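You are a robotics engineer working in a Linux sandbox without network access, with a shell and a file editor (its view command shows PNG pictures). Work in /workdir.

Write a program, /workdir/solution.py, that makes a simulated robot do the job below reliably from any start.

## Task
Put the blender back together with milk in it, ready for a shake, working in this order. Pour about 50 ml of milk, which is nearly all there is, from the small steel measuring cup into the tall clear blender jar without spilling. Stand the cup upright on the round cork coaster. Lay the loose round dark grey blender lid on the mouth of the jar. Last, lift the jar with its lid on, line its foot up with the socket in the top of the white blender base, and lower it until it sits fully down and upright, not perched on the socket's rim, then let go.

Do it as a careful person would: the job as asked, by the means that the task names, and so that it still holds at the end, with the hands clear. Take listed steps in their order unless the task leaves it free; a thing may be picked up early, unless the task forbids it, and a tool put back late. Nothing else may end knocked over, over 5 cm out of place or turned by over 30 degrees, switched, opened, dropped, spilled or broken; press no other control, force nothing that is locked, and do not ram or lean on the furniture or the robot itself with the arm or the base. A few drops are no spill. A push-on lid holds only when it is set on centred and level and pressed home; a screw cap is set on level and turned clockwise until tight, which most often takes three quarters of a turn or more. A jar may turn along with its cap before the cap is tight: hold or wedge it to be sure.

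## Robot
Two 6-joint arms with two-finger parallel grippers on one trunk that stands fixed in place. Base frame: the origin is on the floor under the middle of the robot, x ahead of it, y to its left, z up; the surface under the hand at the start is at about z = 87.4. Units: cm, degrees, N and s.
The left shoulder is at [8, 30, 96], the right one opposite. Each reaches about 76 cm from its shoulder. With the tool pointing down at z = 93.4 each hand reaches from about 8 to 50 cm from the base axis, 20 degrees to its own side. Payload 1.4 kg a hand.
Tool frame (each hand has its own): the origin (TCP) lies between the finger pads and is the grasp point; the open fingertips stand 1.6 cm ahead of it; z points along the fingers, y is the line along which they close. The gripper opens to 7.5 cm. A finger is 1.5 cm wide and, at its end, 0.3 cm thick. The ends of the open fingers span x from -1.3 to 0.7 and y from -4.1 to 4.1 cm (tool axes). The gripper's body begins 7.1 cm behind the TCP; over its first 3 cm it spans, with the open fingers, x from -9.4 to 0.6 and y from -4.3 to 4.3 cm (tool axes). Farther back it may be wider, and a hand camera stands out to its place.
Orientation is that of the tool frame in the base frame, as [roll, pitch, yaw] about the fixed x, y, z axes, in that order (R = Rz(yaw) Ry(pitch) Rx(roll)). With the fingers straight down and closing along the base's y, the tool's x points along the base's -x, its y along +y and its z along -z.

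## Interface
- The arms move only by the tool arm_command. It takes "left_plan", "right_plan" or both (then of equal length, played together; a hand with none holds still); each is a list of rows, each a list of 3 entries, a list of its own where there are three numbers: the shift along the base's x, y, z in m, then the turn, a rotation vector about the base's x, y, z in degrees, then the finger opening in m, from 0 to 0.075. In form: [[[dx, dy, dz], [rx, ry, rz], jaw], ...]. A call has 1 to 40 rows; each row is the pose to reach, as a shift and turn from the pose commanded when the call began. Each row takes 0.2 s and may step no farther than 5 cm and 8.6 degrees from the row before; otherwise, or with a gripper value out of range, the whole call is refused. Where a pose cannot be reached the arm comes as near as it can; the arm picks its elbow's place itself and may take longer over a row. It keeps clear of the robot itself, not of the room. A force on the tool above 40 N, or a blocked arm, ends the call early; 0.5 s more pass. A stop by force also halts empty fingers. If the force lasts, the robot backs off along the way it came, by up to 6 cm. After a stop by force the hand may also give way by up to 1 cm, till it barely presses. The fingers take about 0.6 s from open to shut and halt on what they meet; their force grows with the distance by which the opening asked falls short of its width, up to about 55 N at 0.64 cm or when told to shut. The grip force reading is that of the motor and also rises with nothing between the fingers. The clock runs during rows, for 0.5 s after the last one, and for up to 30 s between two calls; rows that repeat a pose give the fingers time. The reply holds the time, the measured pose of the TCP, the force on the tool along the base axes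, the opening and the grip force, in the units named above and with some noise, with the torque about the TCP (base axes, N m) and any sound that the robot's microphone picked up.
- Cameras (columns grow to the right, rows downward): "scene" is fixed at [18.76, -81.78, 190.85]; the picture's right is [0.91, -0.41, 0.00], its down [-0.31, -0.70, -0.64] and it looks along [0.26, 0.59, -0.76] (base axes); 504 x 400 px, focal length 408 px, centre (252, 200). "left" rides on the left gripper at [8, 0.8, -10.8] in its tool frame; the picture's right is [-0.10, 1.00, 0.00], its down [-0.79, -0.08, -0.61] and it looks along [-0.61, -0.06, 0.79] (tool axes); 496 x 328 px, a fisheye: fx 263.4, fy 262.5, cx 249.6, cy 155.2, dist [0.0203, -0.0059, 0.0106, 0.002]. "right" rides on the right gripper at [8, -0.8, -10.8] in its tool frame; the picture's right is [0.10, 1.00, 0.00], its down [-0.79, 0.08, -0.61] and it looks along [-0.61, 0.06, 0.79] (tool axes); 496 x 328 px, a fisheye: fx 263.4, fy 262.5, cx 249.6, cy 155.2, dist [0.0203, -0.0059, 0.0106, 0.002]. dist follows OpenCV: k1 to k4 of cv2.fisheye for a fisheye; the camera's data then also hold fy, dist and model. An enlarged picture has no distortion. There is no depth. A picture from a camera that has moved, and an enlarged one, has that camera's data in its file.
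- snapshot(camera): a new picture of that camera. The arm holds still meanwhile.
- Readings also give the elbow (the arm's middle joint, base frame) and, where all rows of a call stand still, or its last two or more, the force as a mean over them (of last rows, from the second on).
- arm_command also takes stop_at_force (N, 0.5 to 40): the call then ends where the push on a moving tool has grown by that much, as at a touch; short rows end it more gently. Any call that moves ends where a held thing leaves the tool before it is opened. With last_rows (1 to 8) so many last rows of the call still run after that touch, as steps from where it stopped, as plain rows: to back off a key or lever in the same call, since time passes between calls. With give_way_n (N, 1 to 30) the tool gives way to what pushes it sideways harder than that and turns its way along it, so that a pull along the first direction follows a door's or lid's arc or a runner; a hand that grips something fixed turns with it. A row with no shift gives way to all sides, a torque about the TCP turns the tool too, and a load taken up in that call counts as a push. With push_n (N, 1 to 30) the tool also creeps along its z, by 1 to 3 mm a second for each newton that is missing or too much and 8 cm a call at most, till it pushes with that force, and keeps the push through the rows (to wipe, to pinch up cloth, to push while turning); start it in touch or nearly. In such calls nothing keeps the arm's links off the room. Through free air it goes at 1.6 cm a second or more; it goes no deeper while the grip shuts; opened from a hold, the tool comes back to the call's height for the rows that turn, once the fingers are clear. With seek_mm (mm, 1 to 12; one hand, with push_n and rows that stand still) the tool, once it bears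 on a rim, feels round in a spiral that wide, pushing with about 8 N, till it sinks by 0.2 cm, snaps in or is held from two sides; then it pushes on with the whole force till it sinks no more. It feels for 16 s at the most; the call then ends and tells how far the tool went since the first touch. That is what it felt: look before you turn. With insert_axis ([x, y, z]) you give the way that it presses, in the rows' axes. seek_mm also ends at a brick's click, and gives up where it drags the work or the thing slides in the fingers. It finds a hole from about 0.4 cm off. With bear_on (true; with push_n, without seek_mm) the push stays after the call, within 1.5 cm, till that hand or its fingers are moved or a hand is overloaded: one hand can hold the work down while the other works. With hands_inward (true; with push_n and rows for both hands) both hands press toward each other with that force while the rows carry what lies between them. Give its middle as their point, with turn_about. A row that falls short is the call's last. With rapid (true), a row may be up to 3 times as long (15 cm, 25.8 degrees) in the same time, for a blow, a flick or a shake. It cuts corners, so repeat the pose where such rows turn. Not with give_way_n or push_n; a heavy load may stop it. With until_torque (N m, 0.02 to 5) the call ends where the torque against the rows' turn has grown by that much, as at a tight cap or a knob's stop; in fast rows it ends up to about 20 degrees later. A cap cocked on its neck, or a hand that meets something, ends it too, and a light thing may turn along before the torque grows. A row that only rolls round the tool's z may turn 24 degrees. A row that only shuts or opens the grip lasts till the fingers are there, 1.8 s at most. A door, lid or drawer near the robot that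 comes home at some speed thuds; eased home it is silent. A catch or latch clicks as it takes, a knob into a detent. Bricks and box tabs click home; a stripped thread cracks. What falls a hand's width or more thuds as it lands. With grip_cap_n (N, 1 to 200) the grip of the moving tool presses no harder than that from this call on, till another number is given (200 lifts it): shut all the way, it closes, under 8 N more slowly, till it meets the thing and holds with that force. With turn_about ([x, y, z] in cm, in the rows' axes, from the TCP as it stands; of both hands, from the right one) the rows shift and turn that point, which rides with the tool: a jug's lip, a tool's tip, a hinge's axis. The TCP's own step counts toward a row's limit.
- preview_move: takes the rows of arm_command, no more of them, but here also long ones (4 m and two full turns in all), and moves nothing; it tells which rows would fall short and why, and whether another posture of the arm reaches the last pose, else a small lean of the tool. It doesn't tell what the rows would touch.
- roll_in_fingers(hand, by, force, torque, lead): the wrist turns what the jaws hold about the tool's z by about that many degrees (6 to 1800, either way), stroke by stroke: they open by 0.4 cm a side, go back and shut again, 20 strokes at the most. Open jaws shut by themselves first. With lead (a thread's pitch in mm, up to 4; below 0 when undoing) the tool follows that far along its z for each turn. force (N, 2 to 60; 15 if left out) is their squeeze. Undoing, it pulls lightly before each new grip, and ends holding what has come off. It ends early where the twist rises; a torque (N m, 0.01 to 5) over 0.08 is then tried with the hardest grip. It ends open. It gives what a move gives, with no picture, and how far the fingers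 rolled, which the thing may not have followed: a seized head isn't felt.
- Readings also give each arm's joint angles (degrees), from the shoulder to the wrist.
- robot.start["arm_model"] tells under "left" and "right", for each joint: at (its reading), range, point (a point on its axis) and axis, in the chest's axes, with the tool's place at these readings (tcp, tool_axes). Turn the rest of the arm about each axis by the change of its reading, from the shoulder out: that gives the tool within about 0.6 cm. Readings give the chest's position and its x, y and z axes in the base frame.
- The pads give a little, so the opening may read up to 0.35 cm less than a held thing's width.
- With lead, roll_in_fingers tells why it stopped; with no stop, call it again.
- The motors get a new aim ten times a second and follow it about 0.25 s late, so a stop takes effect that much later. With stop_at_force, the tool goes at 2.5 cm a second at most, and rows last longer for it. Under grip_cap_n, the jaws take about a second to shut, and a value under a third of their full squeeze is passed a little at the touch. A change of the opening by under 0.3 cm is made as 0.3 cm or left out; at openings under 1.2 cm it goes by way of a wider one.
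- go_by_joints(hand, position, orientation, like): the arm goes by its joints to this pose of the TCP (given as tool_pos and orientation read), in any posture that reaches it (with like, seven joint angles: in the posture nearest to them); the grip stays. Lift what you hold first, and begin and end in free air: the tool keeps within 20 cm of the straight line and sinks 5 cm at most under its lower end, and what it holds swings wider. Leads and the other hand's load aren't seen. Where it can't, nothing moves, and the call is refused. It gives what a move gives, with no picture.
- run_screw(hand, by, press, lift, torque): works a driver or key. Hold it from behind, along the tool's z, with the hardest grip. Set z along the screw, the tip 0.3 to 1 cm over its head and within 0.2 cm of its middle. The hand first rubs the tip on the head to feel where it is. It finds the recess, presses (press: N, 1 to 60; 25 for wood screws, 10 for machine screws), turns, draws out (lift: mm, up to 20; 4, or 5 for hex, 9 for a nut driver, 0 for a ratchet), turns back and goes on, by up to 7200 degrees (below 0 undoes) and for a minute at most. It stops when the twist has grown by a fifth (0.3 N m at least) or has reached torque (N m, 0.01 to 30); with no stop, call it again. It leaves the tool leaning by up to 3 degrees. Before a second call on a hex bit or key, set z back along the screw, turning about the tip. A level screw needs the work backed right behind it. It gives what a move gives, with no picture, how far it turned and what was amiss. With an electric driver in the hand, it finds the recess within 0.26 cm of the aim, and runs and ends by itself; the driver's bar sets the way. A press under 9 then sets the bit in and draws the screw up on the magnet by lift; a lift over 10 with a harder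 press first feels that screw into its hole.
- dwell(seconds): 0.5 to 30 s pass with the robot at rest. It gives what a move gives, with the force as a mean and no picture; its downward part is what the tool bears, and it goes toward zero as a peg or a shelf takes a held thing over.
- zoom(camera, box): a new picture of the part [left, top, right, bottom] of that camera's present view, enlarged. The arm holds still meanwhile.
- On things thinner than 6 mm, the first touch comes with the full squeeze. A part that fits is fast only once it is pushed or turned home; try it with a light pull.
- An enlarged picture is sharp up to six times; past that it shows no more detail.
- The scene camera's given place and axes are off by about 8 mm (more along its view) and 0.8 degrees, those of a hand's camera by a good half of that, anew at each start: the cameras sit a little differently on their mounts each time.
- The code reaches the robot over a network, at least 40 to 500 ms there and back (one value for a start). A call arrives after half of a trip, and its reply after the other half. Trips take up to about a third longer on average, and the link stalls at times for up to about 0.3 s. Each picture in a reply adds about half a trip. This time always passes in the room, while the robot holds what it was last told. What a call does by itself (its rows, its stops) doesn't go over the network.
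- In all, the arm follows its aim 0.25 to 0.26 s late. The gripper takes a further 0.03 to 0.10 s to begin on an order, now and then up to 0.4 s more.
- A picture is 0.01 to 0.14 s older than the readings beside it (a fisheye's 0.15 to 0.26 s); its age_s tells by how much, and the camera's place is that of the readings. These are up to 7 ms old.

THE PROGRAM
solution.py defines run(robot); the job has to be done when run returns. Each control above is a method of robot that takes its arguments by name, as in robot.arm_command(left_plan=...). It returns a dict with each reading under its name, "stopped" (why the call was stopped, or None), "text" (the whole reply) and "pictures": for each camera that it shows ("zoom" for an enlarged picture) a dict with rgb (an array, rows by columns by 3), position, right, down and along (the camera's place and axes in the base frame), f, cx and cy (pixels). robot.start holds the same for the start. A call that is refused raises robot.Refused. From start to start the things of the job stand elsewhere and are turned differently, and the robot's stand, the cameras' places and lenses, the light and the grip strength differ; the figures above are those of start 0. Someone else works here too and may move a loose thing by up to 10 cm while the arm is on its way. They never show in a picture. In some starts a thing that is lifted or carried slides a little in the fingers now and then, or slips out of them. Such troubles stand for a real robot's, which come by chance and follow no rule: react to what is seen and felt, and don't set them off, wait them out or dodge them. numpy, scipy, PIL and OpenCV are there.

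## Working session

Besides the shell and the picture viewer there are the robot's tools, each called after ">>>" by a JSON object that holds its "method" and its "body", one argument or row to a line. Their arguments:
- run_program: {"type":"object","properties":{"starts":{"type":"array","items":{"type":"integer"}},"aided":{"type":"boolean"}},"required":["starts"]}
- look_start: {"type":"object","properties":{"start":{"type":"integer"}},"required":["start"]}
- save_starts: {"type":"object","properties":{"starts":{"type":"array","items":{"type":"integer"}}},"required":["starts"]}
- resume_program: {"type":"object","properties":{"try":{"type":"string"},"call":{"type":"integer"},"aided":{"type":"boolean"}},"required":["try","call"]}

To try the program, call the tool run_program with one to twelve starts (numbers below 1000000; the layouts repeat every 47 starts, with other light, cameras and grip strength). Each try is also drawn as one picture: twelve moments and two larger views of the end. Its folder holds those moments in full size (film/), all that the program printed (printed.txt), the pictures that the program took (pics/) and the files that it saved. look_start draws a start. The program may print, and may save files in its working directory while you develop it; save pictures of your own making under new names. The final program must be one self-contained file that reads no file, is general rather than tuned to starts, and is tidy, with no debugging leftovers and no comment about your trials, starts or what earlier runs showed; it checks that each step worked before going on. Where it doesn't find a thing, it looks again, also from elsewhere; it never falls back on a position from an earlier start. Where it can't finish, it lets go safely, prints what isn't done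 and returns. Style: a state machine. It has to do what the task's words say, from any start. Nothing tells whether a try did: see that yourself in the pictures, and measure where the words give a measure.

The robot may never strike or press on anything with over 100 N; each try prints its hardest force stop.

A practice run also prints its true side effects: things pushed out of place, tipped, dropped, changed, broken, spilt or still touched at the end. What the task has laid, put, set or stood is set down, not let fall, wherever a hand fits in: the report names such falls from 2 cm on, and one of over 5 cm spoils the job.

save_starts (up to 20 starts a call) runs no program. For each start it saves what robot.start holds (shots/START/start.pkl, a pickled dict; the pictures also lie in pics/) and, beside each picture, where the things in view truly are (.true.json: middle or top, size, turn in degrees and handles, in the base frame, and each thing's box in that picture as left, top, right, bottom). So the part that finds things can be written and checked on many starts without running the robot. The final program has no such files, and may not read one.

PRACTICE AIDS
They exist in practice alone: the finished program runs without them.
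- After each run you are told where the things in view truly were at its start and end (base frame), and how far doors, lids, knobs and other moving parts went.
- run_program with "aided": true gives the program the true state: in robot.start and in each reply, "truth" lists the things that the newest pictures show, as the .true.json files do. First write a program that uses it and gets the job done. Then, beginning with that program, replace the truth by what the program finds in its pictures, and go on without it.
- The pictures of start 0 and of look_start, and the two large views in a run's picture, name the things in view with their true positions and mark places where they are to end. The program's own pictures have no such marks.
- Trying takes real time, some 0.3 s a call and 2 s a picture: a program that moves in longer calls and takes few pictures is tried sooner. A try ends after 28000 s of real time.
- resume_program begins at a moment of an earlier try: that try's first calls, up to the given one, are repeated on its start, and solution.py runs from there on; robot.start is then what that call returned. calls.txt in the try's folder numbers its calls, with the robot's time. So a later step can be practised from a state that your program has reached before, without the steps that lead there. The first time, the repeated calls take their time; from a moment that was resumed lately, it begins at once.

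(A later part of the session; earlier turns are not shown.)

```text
  File "solution.py", line 1943, in run
    if not RESUME: JOB=Job(spy); return JOB.run()
                                        ~~~~~~~^^
  File "solution.py", line 1597, in run
    state = state()
  File "solution.py", line 1893, in g
    r=f(self,*a,**k)
  File "solution.py", line 1784, in seat_jar
    helper = self.post_at_socket(self.other(arm))
  File "solution.py", line 1894, in g
    if after: after(self,r,*a,**k)
              ~~~~~^^^^^^^^^^^^^^^
  File "solution.py", line 1925, in <lambda>
    wrap(Job,'post_at_socket',b_sock,lambda s,r,a: log('helper',bool(r),(a.errors-s.before)[6:9],'eye',a.camera()[:3,3].round(),'base',fmt(s.things['base']),each(s.last_looks,whole('base'),s.things['base']),dump('base','base',s.last_looks,s.things['base'])))
                                                                         ~~~~~~~~^~~~~~~~~
ValueError: operands could not be broadcast together with shapes (15,) (4,4)

start 21: the program crashed; ended at 445 s after 303 calls; force stops 0; side effects: blender jar is still touched; picture: runs/049_start21/film.png
truly, at the start (base frame, cm): measuring cup middle [51.4, -22.5, 94.0], turned -173.0 degrees; blender jar middle [44.5, -5.4, 102.4], turned 98.0 degrees; cork coaster middle [53.5, 19.3, 91.6], turned 128.0 degrees; blender jar lid middle [50.0, -40.0, 93.5], turned -180.0 degrees; blender base jar seat top [76.5, -16.5, 104.9], turned -80.0 degrees; knotted salt sachet middle [47.5, 48.5, 95.5], turned 180.0 degrees; blender base dial middle [66.7, -18.2, 98.4], turned to 0.0 degrees (shut 0.0, open 140.0); kettle switch middle [69.4, -31.0, 95.2], turned to 0.0 degrees (shut 0.0, open 14.0); pot cupboard right door middle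 [39.9, 37.1, 48.7], turned to 0.0 degrees (shut 0.0, open 100.0); broccoli floret middle [70.2, 20.8, 100.8], turned -107.0 degrees; broccoli floret middle [68.2, 18.7, 105.2], turned -104.0 degrees; broccoli floret middle [68.3, 15.1, 101.3], turned -31.0 degrees; breakfast top drawer middle [57.8, -1.7, 70.4], slid to 0.0 (shut 0.0, open 40.0); crumpled freezer bag middle [57.0, 64.0, 93.1], turned 180.0 degrees; broccoli floret middle [71.4, 13.5, 96.0], turned -87.0 degrees; broccoli floret middle [70.0, 10.7, 98.8], turned 165.0 degrees
truly, at the end (base frame, cm): measuring cup middle [50.4, 17.3, 94.5], turned -151.0 degrees; blender jar middle [75.1, -19.1, 120.3], turned 60.0 degrees; cork coaster middle [54.0, 19.6, 91.6], turned 128.0 degrees; blender jar lid middle [76.7, -16.8, 132.7], turned 178.0 degrees; kettle lid middle [78.8, -36.8, 112.9], turned to -0.0 degrees (shut 0.0, open 82.0); broccoli floret middle [71.2, 11.6, 103.2], turned -129.0 degrees; broccoli floret middle [71.1, 7.1, 102.2], turned 12.0 degrees; broccoli floret middle [68.2, 18.7, 105.2], turned -104.0 degrees; broccoli floret middle [68.3, 15.1, 101.3], turned -31.0 degrees; broccoli floret middle [74.1, 4.4, 103.7], turned 105.0 degrees; broccoli floret middle [70.0, 10.7, 98.8], turned 165.0 degrees; broccoli floret middle [72.5, 16.4, 103.8], turned 90.0 degrees; broccoli floret middle [75.2, 11.5, 103.5], turned -165.0 degrees; broccoli floret middle [73.0, 7.2, 98.1], turned -123.0 degrees; broccoli floret middle [70.2, 20.8, 100.8], turned -107.0 degrees; broccoli floret middle [71.4, 13.5, 96.0], turned -87.0 degrees
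truly, parts that move: blender base dial turns from 0 (shut) to 140 (open) degrees: 0 at the start, 0 to 0 on the way, 0 at the end; kettle switch turns from 0 (shut) to 14 (open) degrees: 0 at the start, 0 to 0 on the way, 0 at the end; pot cupboard right door turns from 0 (shut) to 100 (open) degrees: 0 at the start, 0 to 0 on the way, 0 at the end; breakfast top drawer slides from 0 (shut) to 400 (open) mm: 0 at the start, 0 to 0 on the way, 0 at the end; coffee maker brew button slides from 0 (shut) to 3 (open) mm: -0 at the start, -0 to -0 on the way, -0 at the end; toaster cancel button slides from 0 (shut) to 2 (open) mm: -0 at the start, -0 to -0 on the way, -0 at the end; toaster browning dial turns from 0 (shut) to 250 (open) degrees: 100 at the start, 100 to 100 on the way, 100 at the end; kettle lid turns from 0 (shut) to 82 (open) degrees: -0 at the start, -0 to -0 on the way, -0 at the end
About 51 of 66 ml are in the jar.
seat_jar: the closed jar has slid in the fingers
Traceback (most recent call last):
  File "solution.py", line 1943, in run
    if not RESUME: JOB=Job(spy); return JOB.run()
                                        ~~~~~~~^^
  File "solution.py", line 1597, in run
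    state = state()
  File "solution.py", line 1893, in g
    r=f(self,*a,**k)
  File "solution.py", line 1784, in seat_jar
    helper = self.post_at_socket(self.other(arm))
  File "solution.py", line 1894, in g
    if after: after(self,r,*a,**k)
              ~~~~~^^^^^^^^^^^^^^^
  File "solution.py", line 1925, in <lambda>
    wrap(Job,'post_at_socket',b_sock,lambda s,r,a: log('helper',bool(r),(a.errors-s.before)[6:9],'eye',a.camera()[:3,3].round(),'base',fmt(s.things['base']),each(s.last_looks,whole('base'),s.things['base']),dump('base','base',s.last_looks,s.things['base'])))
                                                                         ~~~~~~~~^~~~~~~~~
ValueError: operands could not be broadcast together with shapes (15,) (4,4)

start 30: the program crashed; ended at 588 s after 372 calls; force stops 0; side effects: blender jar is still touched; picture: runs/049_start30/film.png
truly, at the start (base frame, cm): measuring cup middle [45.9, -27.7, 94.0], turned -1.0 degrees; blender jar middle [46.5, -11.0, 102.4], turned 85.0 degrees; cork coaster middle [46.2, 15.6, 91.6], turned 101.0 degrees; blender jar lid middle [50.0, -50.0, 93.5], turned -180.0 degrees; blender base jar seat top [76.5, -26.5, 104.9], turned -80.0 degrees; knotted salt sachet middle [47.5, 38.5, 95.5], turned 180.0 degrees; crumpled freezer bag middle [57.0, 54.0, 93.1], turned 180.0 degrees; small cutting board middle [56.0, 58.5, 91.6], turned -180.0 degrees; blender base dial middle [66.7, -28.2, 98.4], turned to 0.0 degrees (shut 0.0, open 140.0); kettle switch middle [69.4, -41.0, 95.2], turned to 0.0 degrees (shut 0.0, open 14.0); pot cupboard right door middle [39.9, 27.1, 48.7], turned to 0.0 degrees (shut 0.0, open 100.0); breakfast top drawer middle [57.8, -11.7,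 70.4], slid to 0.0 (shut 0.0, open 40.0)
truly, at the end (base frame, cm): measuring cup middle [42.6, 13.9, 94.5], turned -151.0 degrees; blender jar middle [74.5, -28.5, 121.2], turned 45.0 degrees; cork coaster middle [46.4, 15.7, 91.6], turned 101.0 degrees; blender jar lid middle [76.6, -26.6, 133.6], turned -115.0 degrees; kettle lid middle [78.8, -46.8, 112.9], turned to -0.0 degrees (shut 0.0, open 82.0); broccoli floret middle [68.2, 8.7, 105.2], turned -104.0 degrees; broccoli floret middle [71.2, 1.6, 103.2], turned -129.0 degrees; broccoli floret middle [68.3, 5.1, 101.3], turned -31.0 degrees; broccoli floret middle [71.1, -2.9, 102.2], turned 12.0 degrees; broccoli floret middle [70.0, 0.7, 98.8], turned 165.0 degrees; broccoli floret middle [72.5, 6.4, 103.8], turned 90.0 degrees; broccoli floret middle [74.1, -5.6, 103.7], turned 105.0 degrees; broccoli floret middle [70.2, 10.8, 100.8], turned -107.0 degrees; broccoli floret middle [75.2, 1.5, 103.5], turned -165.0 degrees; broccoli floret middle [73.0, -2.8, 98.1], turned -123.0 degrees; broccoli floret middle [70.7, 7.2, 97.1], turned 115.0 degrees
truly, parts that move: blender base dial turns from 0 (shut) to 140 (open) degrees: 0 at the start, 0 to 0 on the way, 0 at the end; kettle switch turns from 0 (shut) to 14 (open) degrees: 0 at the start, 0 to 0 on the way, 0 at the end; pot cupboard right door turns from 0 (shut) to 100 (open) degrees: 0 at the start, 0 to 0 on the way, 0 at the end; breakfast top drawer slides from 0 (shut) to 400 (open) mm: 0 at the start, 0 to 0 on the way, 0 at the end; kettle lid turns from 0 (shut) to 82 (open) degrees: -0 at the start, -0 to -0 on the way, -0 at the end; toaster cancel button slides from 0 (shut) to 2 (open) mm: -0 at the start, -0 to -0 on the way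, -0 at the end; toaster browning dial turns from 0 (shut) to 250 (open) degrees: 100 at the start, 100 to 100 on the way, 100 at the end; toaster lever slides from 0 (shut) to 74 (open) mm: -0 at the start, -0 to -0 on the way, -0 at the end
About 51 of 65 ml are in the jar.
Traceback (most recent call last):
  File "solution.py", line 1943, in run
    if not RESUME: JOB=Job(spy); return JOB.run()
                                        ~~~~~~~^^
  File "solution.py", line 1597, in run
    state = state()
  File "solution.py", line 1893, in g
    r=f(self,*a,**k)
  File "solution.py", line 1784, in seat_jar
    helper = self.post_at_socket(self.other(arm))
  File "solution.py", line 1894, in g
    if after: after(self,r,*a,**k)
              ~~~~~^^^^^^^^^^^^^^^
  File "solution.py", line 1925, in <lambda>
    wrap(Job,'post_at_socket',b_sock,lambda s,r,a: log('helper',bool(r),(a.errors-s.before)[6:9],'eye',a.camera()[:3,3].round(),'base',fmt(s.things['base']),each(s.last_looks,whole('base'),s.things['base']),dump('base','base',s.last_looks,s.things['base'])))
                                                                         ~~~~~~~~^~~~~~~~~
ValueError: operands could not be broadcast together with shapes (15,) (4,4)

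start 31: the program crashed; ended at 492 s after 344 calls; force stops 0; side effects: blender jar is still touched; picture: runs/049_start31/film.png
truly, at the start (base frame, cm): measuring cup middle [50.8, -35.2, 94.0], turned 170.0 degrees; blender jar middle [45.8, -10.0, 102.4], turned 163.0 degrees; cork coaster middle [53.2, 12.8, 91.6], turned 89.0 degrees; blender jar lid middle [50.0, -50.0, 93.5], turned -180.0 degrees; blender base jar seat top [76.5, -26.5, 104.9], turned -80.0 degrees; knotted salt sachet middle [47.5, 38.5, 95.5], turned 180.0 degrees; crumpled freezer bag middle [57.0, 54.0, 93.1], turned 180.0 degrees; coffee carafe middle [46.1, -86.3, 104.2], turned 138.0 degrees; small cutting board middle [56.0, 58.5, 91.6], turned -180.0 degrees; corner cupboard door middle [25.3, -69.9, 48.7], turned to 0.0 degrees (shut 0.0, open 100.0); pot cupboard right door middle [39.9, 27.1, 48.7], turned to 0.0 degrees (shut 0.0, open 100.0)
truly, at the end (base frame, cm): measuring cup middle [49.5, 12.4, 94.5], turned -165.0 degrees; blender jar middle [74.9, -28.6, 120.6], turned 44.0 degrees; cork coaster middle [53.3, 12.8, 91.6], turned 90.0 degrees; blender jar lid middle [77.6, -27.0, 132.9], turned -120.0 degrees; broccoli floret middle [68.2, 8.7, 105.2], turned -104.0 degrees; kettle lid middle [78.8, -46.8, 112.9], turned to -0.0 degrees (shut 0.0, open 82.0); broccoli floret middle [68.3, 5.1, 101.3], turned -31.0 degrees; broccoli floret middle [72.5, 6.4, 103.8], turned 90.0 degrees; broccoli floret middle [70.2, 10.8, 100.8], turned -107.0 degrees; broccoli floret middle [71.2, 1.6, 103.2], turned -129.0 degrees; broccoli floret middle [74.1, 11.6, 102.7], turned 177.0 degrees; broccoli floret middle [70.0, 0.7, 98.8], turned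 165.0 degrees; broccoli floret middle [71.1, -2.9, 102.2], turned 12.0 degrees; broccoli floret middle [70.7, 7.2, 97.1], turned 115.0 degrees; broccoli floret middle [75.2, 1.5, 103.5], turned -165.0 degrees; broccoli floret middle [77.7, 8.9, 104.4], turned -36.0 degrees
truly, parts that move: corner cupboard door turns from 0 (shut) to 100 (open) degrees: 0 at the start, 0 to 0 on the way, 0 at the end; pot cupboard right door turns from 0 (shut) to 100 (open) degrees: 0 at the start, 0 to 0 on the way, 0 at the end; blender base dial turns from 0 (shut) to 140 (open) degrees: 0 at the start, 0 to 0 on the way, 0 at the end; kettle switch turns from 0 (shut) to 14 (open) degrees: 0 at the start, 0 to 0 on the way, 0 at the end; kettle lid turns from 0 (shut) to 82 (open) degrees: -0 at the start, -0 to -0 on the way, -0 at the end; toaster cancel button slides from 0 (shut) to 2 (open) mm: -0 at the start, -0 to -0 on the way, -0 at the end; toaster browning dial turns from 0 (shut) to 250 (open) degrees: 100 at the start, 100 to 100 on the way, 100 at the end; toaster lever slides from 0 (shut) to 74 (open) mm: -0 at the start, -0 to -0 on the way, -0 at the end
About 47 of 66 ml are in the jar.
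Traceback (most recent call last):
  File "solution.py", line 1943, in run
    if not RESUME: JOB=Job(spy); return JOB.run()
                                        ~~~~~~~^^
  File "solution.py", line 1597, in run
    state = state()
  File "solution.py", line 1893, in g
    r=f(self,*a,**k)
  File "solution.py", line 1784, in seat_jar
    helper = self.post_at_socket(self.other(arm))
  File "solution.py", line 1894, in g
    if after: after(self,r,*a,**k)
              ~~~~~^^^^^^^^^^^^^^^
  File "solution.py", line 1925, in <lambda>
    wrap(Job,'post_at_socket',b_sock,lambda s,r,a: log('helper',bool(r),(a.errors-s.before)[6:9],'eye',a.camera()[:3,3].round(),'base',fmt(s.things['base']),each(s.last_looks,whole('base'),s.things['base']),dump('base','base',s.last_looks,s.things['base'])))
                                                                         ~~~~~~~~^~~~~~~~~
ValueError: operands could not be broadcast together with shapes (15,) (4,4)

start 32: the program crashed; ended at 557 s after 432 calls; force stops 0; side effects: blender jar is still touched; picture: runs/049_start32/film.png
truly, at the start (base frame, cm): measuring cup middle [47.8, -21.2, 94.0], turned -3.0 degrees; blender jar middle [47.4, -5.0, 102.4], turned -94.0 degrees; cork coaster middle [43.3, 23.0, 91.6], turned -94.0 degrees; blender jar lid middle [50.0, -40.0, 93.5], turned -180.0 degrees; blender base jar seat top [76.5, -16.5, 104.9], turned -80.0 degrees; knotted salt sachet middle [47.5, 48.5, 95.5], turned 180.0 degrees; blender base dial middle [66.7, -18.2, 98.4], turned to 0.0 degrees (shut 0.0, open 140.0); kettle switch middle [69.4, -31.0, 95.2], turned to 0.0 degrees (shut 0.0, open 14.0); pot cupboard right door middle [39.9, 37.1, 48.7], turned to 0.0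 degrees (shut 0.0, open 100.0); broccoli floret middle [68.2, 18.7, 105.2], turned -104.0 degrees; broccoli floret middle [68.3, 15.1, 101.3], turned -31.0 degrees; crumpled freezer bag middle [57.0, 64.0, 93.1], turned 180.0 degrees; breakfast top drawer middle [57.8, -1.7, 70.4], slid to 0.0 (shut 0.0, open 40.0); broccoli floret middle [71.4, 13.5, 96.0], turned -87.0 degrees; broccoli floret middle [70.0, 10.7, 98.8], turned 165.0 degrees
truly, at the end (base frame, cm): measuring cup middle [40.6, 21.0, 94.5], turned -137.0 degrees; blender jar middle [74.1, -14.4, 121.5], turned -30.0 degrees; blender jar lid middle [76.6, -15.8, 133.9], turned -164.0 degrees; blender base jar seat top [76.5, -16.5, 104.9], turned -80.0 degrees; broccoli floret middle [71.1, 7.1, 102.2], turned 12.0 degrees; broccoli floret middle [71.2, 11.6, 103.2], turned -129.0 degrees; broccoli floret middle [74.1, 4.4, 103.7], turned 105.0 degrees; broccoli floret middle [68.2, 18.7, 105.2], turned -104.0 degrees; broccoli floret middle [68.3, 15.1, 101.3], turned -31.0 degrees; broccoli floret middle [72.5, 16.4, 103.8], turned 90.0 degrees; broccoli floret middle [73.0, 7.2, 98.1], turned -123.0 degrees; broccoli floret middle [75.2, 11.5, 103.5], turned -165.0 degrees; blender base dial middle [66.7, -18.2, 98.4], turned to 0.0 degrees (shut 0.0, open 140.0); broccoli floret middle [77.4, 4.6, 100.5], turned -75.0 degrees; broccoli floret middle [71.4, 13.5, 96.0], turned -87.0 degrees; broccoli floret middle [70.2, 20.8, 100.8], turned -107.0 degrees
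truly, parts that move: blender base dial turns from 0 (shut) to 140 (open) degrees: 0 at the start, 0 to 0 on the way, 0 at the end; kettle switch turns from 0 (shut) to 14 (open) degrees: 0 at the start, 0 to 0 on the way, 0 at the end; pot cupboard right door turns from 0 (shut) to 100 (open) degrees: 0 at the start, 0 to 0 on the way, 0 at the end; breakfast top drawer slides from 0 (shut) to 400 (open) mm: 0 at the start, 0 to 0 on the way, 0 at the end; coffee maker brew button slides from 0 (shut) to 3 (open) mm: -0 at the start, -0 to -0 on the way, -0 at the end; kettle lid turns from 0 (shut) to 82 (open) degrees: -0 at the start, -0 to -0 on the way, -0 at the end; toaster cancel button slides from 0 (shut) to 2 (open) mm: -0 at the start, -0 to -0 on the way, -0 at the end; toaster browning dial turns from 0 (shut) to 250 (open) degrees: 100 at the start, 100 to 100 on the way, 100 at the end
take_cup: the cup has slid in the fingers
stand_cup: the cup has slid in the fingers
About 44 of 64 ml are in the jar.
Traceback (most recent call last):
  File "solution.py", line 1943, in run
    if not RESUME: JOB=Job(spy); return JOB.run()
                                        ~~~~~~~^^
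  File "solution.py", line 1597, in run
    state = state()
  File "solution.py", line 1893, in g
    r=f(self,*a,**k)
  File "solution.py", line 1784, in seat_jar
    helper = self.post_at_socket(self.other(arm))
  File "solution.py", line 1894, in g
    if after: after(self,r,*a,**k)
              ~~~~~^^^^^^^^^^^^^^^
  File "solution.py", line 1925, in <lambda>
    wrap(Job,'post_at_socket',b_sock,lambda s,r,a: log('helper',bool(r),(a.errors-s.before)[6:9],'eye',a.camera()[:3,3].round(),'base',fmt(s.things['base']),each(s.last_looks,whole('base'),s.things['base']),dump('base','base',s.last_looks,s.things['base'])))
                                                                         ~~~~~~~~^~~~~~~~~
ValueError: operands could not be broadcast together with shapes (15,) (4,4)

start 33: the program crashed; ended at 750 s after 489 calls; force stops 0; side effects: blender jar is still touched; picture: runs/049_start33/film.png
truly, at the start (base frame, cm): measuring cup middle [44.5, -21.6, 94.0], turned 37.0 degrees; blender jar middle [48.8, 1.8, 102.4], turned -175.0 degrees; cork coaster middle [52.1, 23.2, 91.6], turned -19.0 degrees; blender jar lid middle [50.0, -40.0, 93.5], turned -180.0 degrees; blender base jar seat top [76.5, -16.5, 104.9], turned -80.0 degrees; knotted salt sachet middle [47.5, 48.5, 95.5], turned 180.0 degrees; pot cupboard right door middle [39.9, 37.1, 48.7], turned to 0.0 degrees (shut 0.0, open 100.0); kettle switch middle [69.4, -31.0, 95.2], turned to 0.0 degrees (shut 0.0, open 14.0); broccoli floret middle [70.2, 20.8, 100.8], turned -107.0 degrees; broccoli floret middle [68.3, 15.1, 101.3], turned -31.0 degrees; broccoli floret middle [68.2, 18.7, 105.2], turned -104.0 degrees; broccoli floret middle [70.7, 17.2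, 97.1], turned 115.0 degrees; crumpled freezer bag middle [57.0, 64.0, 93.1], turned 180.0 degrees; blender base dial middle [66.7, -18.2, 98.4], turned to 0.0 degrees (shut 0.0, open 140.0); coffee carafe middle [46.1, -76.3, 104.2], turned 138.0 degrees; broccoli floret middle [71.4, 13.5, 96.0], turned -87.0 degrees
truly, at the end (base frame, cm): measuring cup middle [48.6, 25.4, 94.5], turned 149.0 degrees; blender jar middle [74.6, -18.8, 121.8], turned 45.0 degrees; cork coaster middle [52.7, 23.2, 91.6], turned -19.0 degrees; blender jar lid middle [76.3, -17.2, 134.3], turned -163.0 degrees; blender base jar seat top [76.5, -16.5, 104.9], turned -80.0 degrees; kettle lid middle [78.8, -36.8, 112.9], turned to -0.0 degrees (shut 0.0, open 82.0); broccoli floret middle [68.2, 18.7, 105.2], turned -104.0 degrees; broccoli floret middle [71.2, 11.6, 103.2], turned -129.0 degrees; broccoli floret middle [71.1, 7.1, 102.2], turned 12.0 degrees; broccoli floret middle [68.3, 15.1, 101.3], turned -31.0 degrees; broccoli floret middle [70.0, 10.7, 98.8], turned 165.0 degrees; broccoli floret middle [74.1, 4.4, 103.7], turned 105.0 degrees; broccoli floret middle [72.5, 16.4, 103.8], turned 90.0 degrees; broccoli floret middle [75.2, 11.5, 103.5], turned -165.0 degrees; broccoli floret middle [73.0, 7.2, 98.1], turned -123.0 degrees; broccoli floret middle [70.2, 20.8, 100.8], turned -107.0 degrees
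truly, parts that move: pot cupboard right door turns from 0 (shut) to 100 (open) degrees: 0 at the start, 0 to 0 on the way, 0 at the end; kettle switch turns from 0 (shut) to 14 (open) degrees: 0 at the start, 0 to 0 on the way, 0 at the end; blender base dial turns from 0 (shut) to 140 (open) degrees: 0 at the start, 0 to 0 on the way, 0 at the end; kettle lid turns from 0 (shut) to 82 (open) degrees: -0 at the start, -0 to -0 on the way, -0 at the end; toaster cancel button slides from 0 (shut) to 2 (open) mm: -0 at the start, -0 to -0 on the way, -0 at the end; toaster browning dial turns from 0 (shut) to 250 (open) degrees: 100 at the start, 100 to 100 on the way, 100 at the end; breakfast top drawer slides from 0 (shut) to 400 (open) mm: 0 at the start, 0 to 0 on the way, 0 at the end; toaster lever slides from 0 (shut) to 74 (open) mm: -0 at the start, -0 to -0 on the way, -0 at the end
pour: there is no free way for the cup
pour: there is no free way for the cup
About 50 of 66 ml are in the jar.
place_jar: the jar has slid in the fingers
Traceback (most recent call last):
  File "solution.py", line 1943, in run
    if not RESUME: JOB=Job(spy); return JOB.run()
                                        ~~~~~~~^^
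  File "solution.py", line 1597, in run
    state = state()
  File "solution.py", line 1893, in g
    r=f(self,*a,**k)
  File "solution.py", line 1784, in seat_jar
    helper = self.post_at_socket(self.other(arm))
  File "solution.py", line 1894, in g
    if after: after(self,r,*a,**k)
              ~~~~~^^^^^^^^^^^^^^^
  File "solution.py", line 1925, in <lambda>
    wrap(Job,'post_at_socket',b_sock,lambda s,r,a: log('helper',bool(r),(a.errors-s.before)[6:9],'eye',a.camera()[:3,3].round(),'base',fmt(s.things['base']),each(s.last_looks,whole('base'),s.things['base']),dump('base','base',s.last_looks,s.things['base'])))
                                                                         ~~~~~~~~^~~~~~~~~
ValueError: operands could not be broadcast together with shapes (15,) (4,4)

start 34: the program crashed; ended at 524 s after 341 calls; force stops 0; side effects: blender jar is still touched; picture: runs/049_start34/film.png
truly, at the start (base frame, cm): measuring cup middle [48.8, -22.4, 94.0], turned 175.0 degrees; blender jar middle [48.1, -4.1, 102.4], turned 14.0 degrees; cork coaster middle [50.9, 13.6, 91.6], turned 129.0 degrees; blender jar lid middle [50.0, -50.0, 93.5], turned -180.0 degrees; blender base jar seat top [76.5, -26.5, 104.9], turned -80.0 degrees; knotted salt sachet middle [47.5, 38.5, 95.5], turned 180.0 degrees; crumpled freezer bag middle [57.0, 54.0, 93.1], turned 180.0 degrees; blender base dial middle [66.7, -28.2, 98.4], turned to 0.0 degrees (shut 0.0, open 140.0); breakfast top drawer middle [57.8, -11.7, 70.4], slid to 0.0 (shut 0.0, open 40.0); small cutting board middle [56.0, 58.5, 91.6], turned -180.0 degrees; kettle switch middle [69.4, -41.0, 95.2], turned to 0.0 degrees (shut 0.0, open 14.0); pot cupboard right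 door middle [39.9, 27.1, 48.7], turned to 0.0 degrees (shut 0.0, open 100.0)
truly, at the end (base frame, cm): measuring cup middle [47.0, 12.7, 94.5], turned -165.0 degrees; blender jar middle [74.7, -28.1, 121.2], turned 45.0 degrees; cork coaster middle [51.0, 13.8, 91.6], turned 129.0 degrees; blender jar lid middle [76.6, -26.4, 133.6], turned -91.0 degrees; kettle lid middle [78.8, -46.8, 112.9], turned to -0.0 degrees (shut 0.0, open 82.0); blender base dial middle [66.7, -28.2, 98.4], turned to 0.0 degrees (shut 0.0, open 140.0); broccoli floret middle [68.2, 8.7, 105.2], turned -104.0 degrees; kettle middle [76.3, -48.2, 102.8], turned -150.0 degrees; blender base middle [76.5, -26.5, 99.6], turned -80.0 degrees; kettle switch middle [69.4, -41.0, 95.2], turned to 0.0 degrees (shut 0.0, open 14.0); broccoli floret middle [68.3, 5.1, 101.3], turned -31.0 degrees; broccoli floret middle [71.2, 1.6, 103.2], turned -129.0 degrees; broccoli floret middle [72.5, 6.4, 103.8], turned 90.0 degrees; broccoli floret middle [70.2, 10.8, 100.8], turned -107.0 degrees; broccoli floret middle [71.1, -2.9, 102.2], turned 12.0 degrees; broccoli floret middle [70.0, 0.7, 98.8], turned 165.0 degrees
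truly, parts that move: blender base dial turns from 0 (shut) to 140 (open) degrees: 0 at the start, 0 to 0 on the way, 0 at the end; breakfast top drawer slides from 0 (shut) to 400 (open) mm: 0 at the start, 0 to 0 on the way, 0 at the end; kettle switch turns from 0 (shut) to 14 (open) degrees: 0 at the start, 0 to 0 on the way, 0 at the end; pot cupboard right door turns from 0 (shut) to 100 (open) degrees: 0 at the start, 0 to 0 on the way, 0 at the end; kettle lid turns from 0 (shut) to 82 (open) degrees: -0 at the start, -0 to -0 on the way, -0 at the end; toaster cancel button slides from 0 (shut) to 2 (open) mm: -0 at the start, -0 to -0 on the way, -0 at the end; toaster browning dial turns from 0 (shut) to 250 (open) degrees: 100 at the start, 100 to 100 on the way, 100 at the end; coffee maker brew button slides from 0 (shut) to 3 (open) mm: -0 at the start, -0 to -0 on the way, -0 at the end
About 47 of 64 ml are in the jar.
Traceback (most recent call last):
  File "solution.py", line 1943, in run
    if not RESUME: JOB=Job(spy); return JOB.run()
                                        ~~~~~~~^^
  File "solution.py", line 1597, in run
    state = state()
  File "solution.py", line 1893, in g
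    r=f(self,*a,**k)
  File "solution.py", line 1784, in seat_jar
    helper = self.post_at_socket(self.other(arm))
  File "solution.py", line 1894, in g
    if after: after(self,r,*a,**k)
              ~~~~~^^^^^^^^^^^^^^^
  File "solution.py", line 1925, in <lambda>
    wrap(Job,'post_at_socket',b_sock,lambda s,r,a: log('helper',bool(r),(a.errors-s.before)[6:9],'eye',a.camera()[:3,3].round(),'base',fmt(s.things['base']),each(s.last_looks,whole('base'),s.things['base']),dump('base','base',s.last_looks,s.things['base'])))
                                                                         ~~~~~~~~^~~~~~~~~
ValueError: operands could not be broadcast together with shapes (15,) (4,4)

start 35: the program crashed; ended at 637 s after 401 calls; force stops 0; side effects: blender jar is still touched; picture: runs/049_start35/film.png
truly, at the start (base frame, cm): measuring cup middle [47.8, -18.4, 94.0], turned 95.0 degrees; blender jar middle [54.6, 0.0, 102.4], turned 180.0 degrees; cork coaster middle [48.6, 15.3, 91.6], turned -54.0 degrees; blender jar lid middle [50.0, -40.0, 93.5], turned -180.0 degrees; blender base jar seat top [76.5, -16.5, 104.9], turned -80.0 degrees; knotted salt sachet middle [47.5, 48.5, 95.5], turned 180.0 degrees; blender base dial middle [66.7, -18.2, 98.4], turned to 0.0 degrees (shut 0.0, open 140.0); kettle switch middle [69.4, -31.0, 95.2], turned to 0.0 degrees (shut 0.0, open 14.0); pot cupboard right door middle [39.9, 37.1, 48.7], turned to 0.0 degrees (shut 0.0, open 100.0); broccoli floret middle [70.2, 20.8, 100.8], turned -107.0 degrees; broccoli floret middle [68.2, 18.7, 105.2], turned -104.0 degrees; broccoli floret middle [68.3, 15.1, 101.3], turned -31.0 degrees; crumpled freezer bag middle [57.0, 64.0,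 93.1], turned 180.0 degrees; breakfast top drawer middle [57.8, -1.7, 70.4], slid to 0.0 (shut 0.0, open 40.0)
truly, at the end (base frame, cm): measuring cup middle [44.7, 16.1, 94.5], turned 164.0 degrees; blender jar middle [74.7, -18.4, 120.8], turned 45.0 degrees; cork coaster middle [48.7, 15.3, 91.6], turned -54.0 degrees; blender jar lid middle [76.7, -16.4, 133.3], turned -115.0 degrees; kettle lid middle [78.8, -36.8, 112.9], turned to -0.0 degrees (shut 0.0, open 82.0); broccoli floret middle [71.1, 7.1, 102.2], turned 12.0 degrees; broccoli floret middle [74.1, 4.4, 103.7], turned 105.0 degrees; broccoli floret middle [71.2, 11.6, 103.2], turned -129.0 degrees; broccoli floret middle [70.0, 10.7, 98.8], turned 165.0 degrees; broccoli floret middle [68.3, 15.1, 101.3], turned -31.0 degrees; broccoli floret middle [68.2, 18.7, 105.2], turned -104.0 degrees; broccoli floret middle [73.0, 7.2, 98.1], turned -123.0 degrees; broccoli floret middle [75.2, 11.5, 103.5], turned -165.0 degrees; broccoli floret middle [72.5, 16.4, 103.8], turned 90.0 degrees; broccoli floret middle [77.4, 4.6, 100.5], turned -75.0 degrees; blender base dial middle [66.7, -18.2, 98.4], turned to 0.0 degrees (shut 0.0, open 140.0)
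truly, parts that move: blender base dial turns from 0 (shut) to 140 (open) degrees: 0 at the start, 0 to 0 on the way, 0 at the end; kettle switch turns from 0 (shut) to 14 (open) degrees: 0 at the start, 0 to 0 on the way, 0 at the end; pot cupboard right door turns from 0 (shut) to 100 (open) degrees: 0 at the start, 0 to 0 on the way, 0 at the end; breakfast top drawer slides from 0 (shut) to 400 (open) mm: 0 at the start, 0 to 0 on the way, 0 at the end; coffee maker brew button slides from 0 (shut) to 3 (open) mm: -0 at the start, -0 to -0 on the way, -0 at the end; kettle lid turns from 0 (shut) to 82 (open) degrees: -0 at the start, -0 to -0 on the way, -0 at the end; toaster cancel button slides from 0 (shut) to 2 (open) mm: -0 at the start, -0 to -0 on the way, -0 at the end; toaster browning dial turns from 0 (shut) to 250 (open) degrees: 100 at the start, 100 to 100 on the way, 100 at the end
calibrate: the jar has moved
pour: the cup has slid in the fingers
About 47 of 68 ml are in the jar.
Traceback (most recent call last):
  File "solution.py", line 1943, in run
    if not RESUME: JOB=Job(spy); return JOB.run()
                                        ~~~~~~~^^
  File "solution.py", line 1597, in run
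    state = state()
  File "solution.py", line 1893, in g
    r=f(self,*a,**k)
  File "solution.py", line 1784, in seat_jar
    helper = self.post_at_socket(self.other(arm))
  File "solution.py", line 1894, in g
    if after: after(self,r,*a,**k)
              ~~~~~^^^^^^^^^^^^^^^
  File "solution.py", line 1925, in <lambda>
    wrap(Job,'post_at_socket',b_sock,lambda s,r,a: log('helper',bool(r),(a.errors-s.before)[6:9],'eye',a.camera()[:3,3].round(),'base',fmt(s.things['base']),each(s.last_looks,whole('base'),s.things['base']),dump('base','base',s.last_looks,s.things['base'])))
                                                                         ~~~~~~~~^~~~~~~~~
ValueError: operands could not be broadcast together with shapes (15,) (4,4)

start 36: the program ran to its end; ended at 617 s after 350 calls; force stops 0; side effects: blender jar/cap is still touched; picture: runs/049_start36/film.png
truly, at the start (base frame, cm): measuring cup middle [51.5, -32.3, 94.0], turned -93.0 degrees; blender jar middle [44.7, -10.1, 102.4], turned -180.0 degrees; cork coaster middle [44.1, 8.4, 91.6], turned 11.0 degrees; blender jar lid middle [50.0, -50.0, 93.5], turned -180.0 degrees; blender base jar seat top [76.5, -26.5, 104.9], turned -80.0 degrees; knotted salt sachet middle [47.5, 38.5, 95.5], turned 180.0 degrees; crumpled freezer bag middle [57.0, 54.0, 93.1], turned 180.0 degrees; blender base dial middle [66.7, -28.2, 98.4], turned to 0.0 degrees (shut 0.0, open 140.0); breakfast top drawer middle [57.8, -11.7, 70.4], slid to 0.0 (shut 0.0, open 40.0); small cutting board middle [56.0, 58.5, 91.6], turned -180.0 degrees; kettle switch middle [69.4, -41.0, 95.2], turned to 0.0 degrees (shut 0.0, open 14.0); pot cupboard right door middle [39.9, 27.1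, 48.7], turned to 0.0 degrees (shut 0.0, open 100.0)
truly, at the end (base frame, cm): measuring cup middle [40.6, 7.1, 94.5], turned -162.0 degrees; blender jar middle [44.0, -30.1, 102.4], turned -90.0 degrees; cork coaster middle [44.4, 8.5, 91.6], turned 11.0 degrees; blender jar lid middle [49.9, -50.1, 96.2], turned -180.0 degrees; blender base jar seat top [76.5, -26.5, 104.9], turned -80.0 degrees; kettle switch middle [69.4, -41.0, 95.2], turned to 0.0 degrees (shut 0.0, open 14.0); kettle middle [76.3, -48.2, 102.8], turned -150.0 degrees; blender base dial middle [66.7, -28.2, 98.4], turned to 0.0 degrees (shut 0.0, open 140.0); toaster cancel button middle [69.1, -71.1, 95.1], slid to -0.0 (shut 0.0, open 0.2); kettle base middle [79.1, -46.6, 92.5], turned -150.0 degrees; toaster browning dial middle [68.6, -77.1, 95.1], turned to 100.0 degrees (shut 0.0, open 250.0); kettle lid middle [78.8, -46.8, 112.9], turned to -0.0 degrees (shut 0.0, open 82.0); blender base middle [76.5, -26.5, 99.6], turned -80.0 degrees; coffee carafe middle [46.1, -86.3, 104.2], turned 138.0 degrees; toaster lever middle [79.0, -74.5, 103.5], slid to -0.0 (shut 0.0, open 7.4); toaster middle [80.7, -74.5, 100.6], turned -92.0 degrees
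truly, parts that move: blender base dial turns from 0 (shut) to 140 (open) degrees: 0 at the start, 0 to 0 on the way, 0 at the end; breakfast top drawer slides from 0 (shut) to 400 (open) mm: 0 at the start, 0 to 0 on the way, 0 at the end; kettle switch turns from 0 (shut) to 14 (open) degrees: 0 at the start, 0 to 0 on the way, 0 at the end; pot cupboard right door turns from 0 (shut) to 100 (open) degrees: 0 at the start, 0 to 0 on the way, 0 at the end; kettle lid turns from 0 (shut) to 82 (open) degrees: -0 at the start, -0 to -0 on the way, -0 at the end; toaster cancel button slides from 0 (shut) to 2 (open) mm: -0 at the start, -0 to -0 on the way, -0 at the end; toaster browning dial turns from 0 (shut) to 250 (open) degrees: 100 at the start, 100 to 100 on the way, 100 at the end; toaster lever slides from 0 (shut) to 74 (open) mm: -0 at the start, -0 to -0 on the way, -0 at the end
take_cup: the cup is not where the hand went for it
pour: there is no free way for the cup
About 48 of 67 ml are in the jar.
lay_lid: there is no free way for the lid
lay_lid: there is no free way for the lid
lay_lid: there is no free way for the lid
free_hand: there is no free way for the lid
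free_hand: there is no free way for the lid
free_hand: there is no free way for the lid
free_hand: there is no free way for the lid
free_hand: there is no free way for the lid
free_hand: there is no free way for the lid
free_hand: there is no free way for the lid
free_hand: there is no free way for the lid
free_hand: there is no free way for the lid
free_hand: there is no free way for the lid
free_hand: there is no free way for the lid
give_up: there is no free way for the lid
give_up: there is no free way for the lid
give_up: there is no free way for the lid
give_up: there is no free way for the lid
Not done: lay the lid on the jar; seat the jar in the base

start 37: the program crashed; ended at 694 s after 509 calls; force stops 0; side effects: blender jar is still touched; picture: runs/049_start37/film.png
truly, at the start (base frame, cm): measuring cup middle [50.2, -24.1, 94.0], turned -19.0 degrees; blender jar middle [43.8, -3.7, 102.4], turned -91.0 degrees; cork coaster middle [46.7, 20.0, 91.6], turned 137.0 degrees; blender jar lid middle [50.0, -40.0, 93.5], turned -180.0 degrees; blender base jar seat top [76.5, -16.5, 104.9], turned -80.0 degrees; knotted salt sachet middle [47.5, 48.5, 95.5], turned 180.0 degrees; blender base dial middle [66.7, -18.2, 98.4], turned to 0.0 degrees (shut 0.0, open 140.0); kettle switch middle [69.4, -31.0, 95.2], turned to 0.0 degrees (shut 0.0, open 14.0); pot cupboard right door middle [39.9, 37.1, 48.7], turned to 0.0 degrees (shut 0.0, open 100.0); broccoli floret middle [68.2, 18.7, 105.2], turned -104.0 degrees; broccoli floret middle [68.3, 15.1, 101.3], turned -31.0 degrees; crumpled freezer bag middle [57.0, 64.0, 93.1], turned 180.0 degrees; breakfast top drawer middle [57.8, -1.7, 70.4], slid to 0.0 (shut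 0.0, open 40.0); broccoli floret middle [71.4, 13.5, 96.0], turned -87.0 degrees
truly, at the end (base frame, cm): measuring cup middle [43.6, 18.8, 94.5], turned -148.0 degrees; blender jar middle [74.3, -14.8, 119.2], turned -30.0 degrees; cork coaster middle [47.1, 20.4, 91.6], turned 137.0 degrees; blender jar lid middle [77.2, -16.3, 131.5], turned 134.0 degrees; broccoli floret middle [74.1, 4.4, 103.7], turned 105.0 degrees; broccoli floret middle [68.2, 18.7, 105.2], turned -104.0 degrees; broccoli floret middle [71.2, 11.6, 103.2], turned -129.0 degrees; broccoli floret middle [71.1, 7.1, 102.2], turned 12.0 degrees; blender base dial middle [66.7, -18.2, 98.4], turned to 0.0 degrees (shut 0.0, open 140.0); broccoli floret middle [68.3, 15.1, 101.3], turned -31.0 degrees; broccoli floret middle [70.0, 10.7, 98.8], turned 165.0 degrees; blender base middle [76.5, -16.5, 99.6], turned -80.0 degrees; broccoli floret middle [72.5, 16.4, 103.8], turned 90.0 degrees; broccoli floret middle [77.4, 4.6, 100.5], turned -75.0 degrees; broccoli floret middle [75.2, 11.5, 103.5], turned -165.0 degrees; broccoli floret middle [70.2, 20.8, 100.8], turned -107.0 degrees
truly, parts that move: blender base dial turns from 0 (shut) to 140 (open) degrees: 0 at the start, 0 to 0 on the way, 0 at the end; kettle switch turns from 0 (shut) to 14 (open) degrees: 0 at the start, 0 to 0 on the way, 0 at the end; pot cupboard right door turns from 0 (shut) to 100 (open) degrees: 0 at the start, 0 to 0 on the way, 0 at the end; breakfast top drawer slides from 0 (shut) to 400 (open) mm: 0 at the start, 0 to 0 on the way, 0 at the end; coffee maker brew button slides from 0 (shut) to 3 (open) mm: -0 at the start, -0 to -0 on the way, -0 at the end; toaster browning dial turns from 0 (shut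) to 250 (open) degrees: 100 at the start, 100 to 100 on the way, 100 at the end; kettle lid turns from 0 (shut) to 82 (open) degrees: -0 at the start, -0 to -0 on the way, -0 at the end; toaster cancel button slides from 0 (shut) to 2 (open) mm: -0 at the start, -0 to -0 on the way, -0 at the end
About 50 of 65 ml are in the jar.
Traceback (most recent call last):
  File "solution.py", line 1943, in run
    if not RESUME: JOB=Job(spy); return JOB.run()
                                        ~~~~~~~^^
  File "solution.py", line 1597, in run
    state = state()
  File "solution.py", line 1893, in g
    r=f(self,*a,**k)
  File "solution.py", line 1784, in seat_jar
    helper = self.post_at_socket(self.other(arm))
  File "solution.py", line 1894, in g
    if after: after(self,r,*a,**k)
              ~~~~~^^^^^^^^^^^^^^^
  File "solution.py", line 1925, in <lambda>
    wrap(Job,'post_at_socket',b_sock,lambda s,r,a: log('helper',bool(r),(a.errors-s.before)[6:9],'eye',a.camera()[:3,3].round(),'base',fmt(s.things['base']),each(s.last_looks,whole('base'),s.things['base']),dump('base','base',s.last_looks,s.things['base'])))
                                                                         ~~~~~~~~^~~~~~~~~
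ValueError: operands could not be broadcast together with shapes (15,) (4,4)
```

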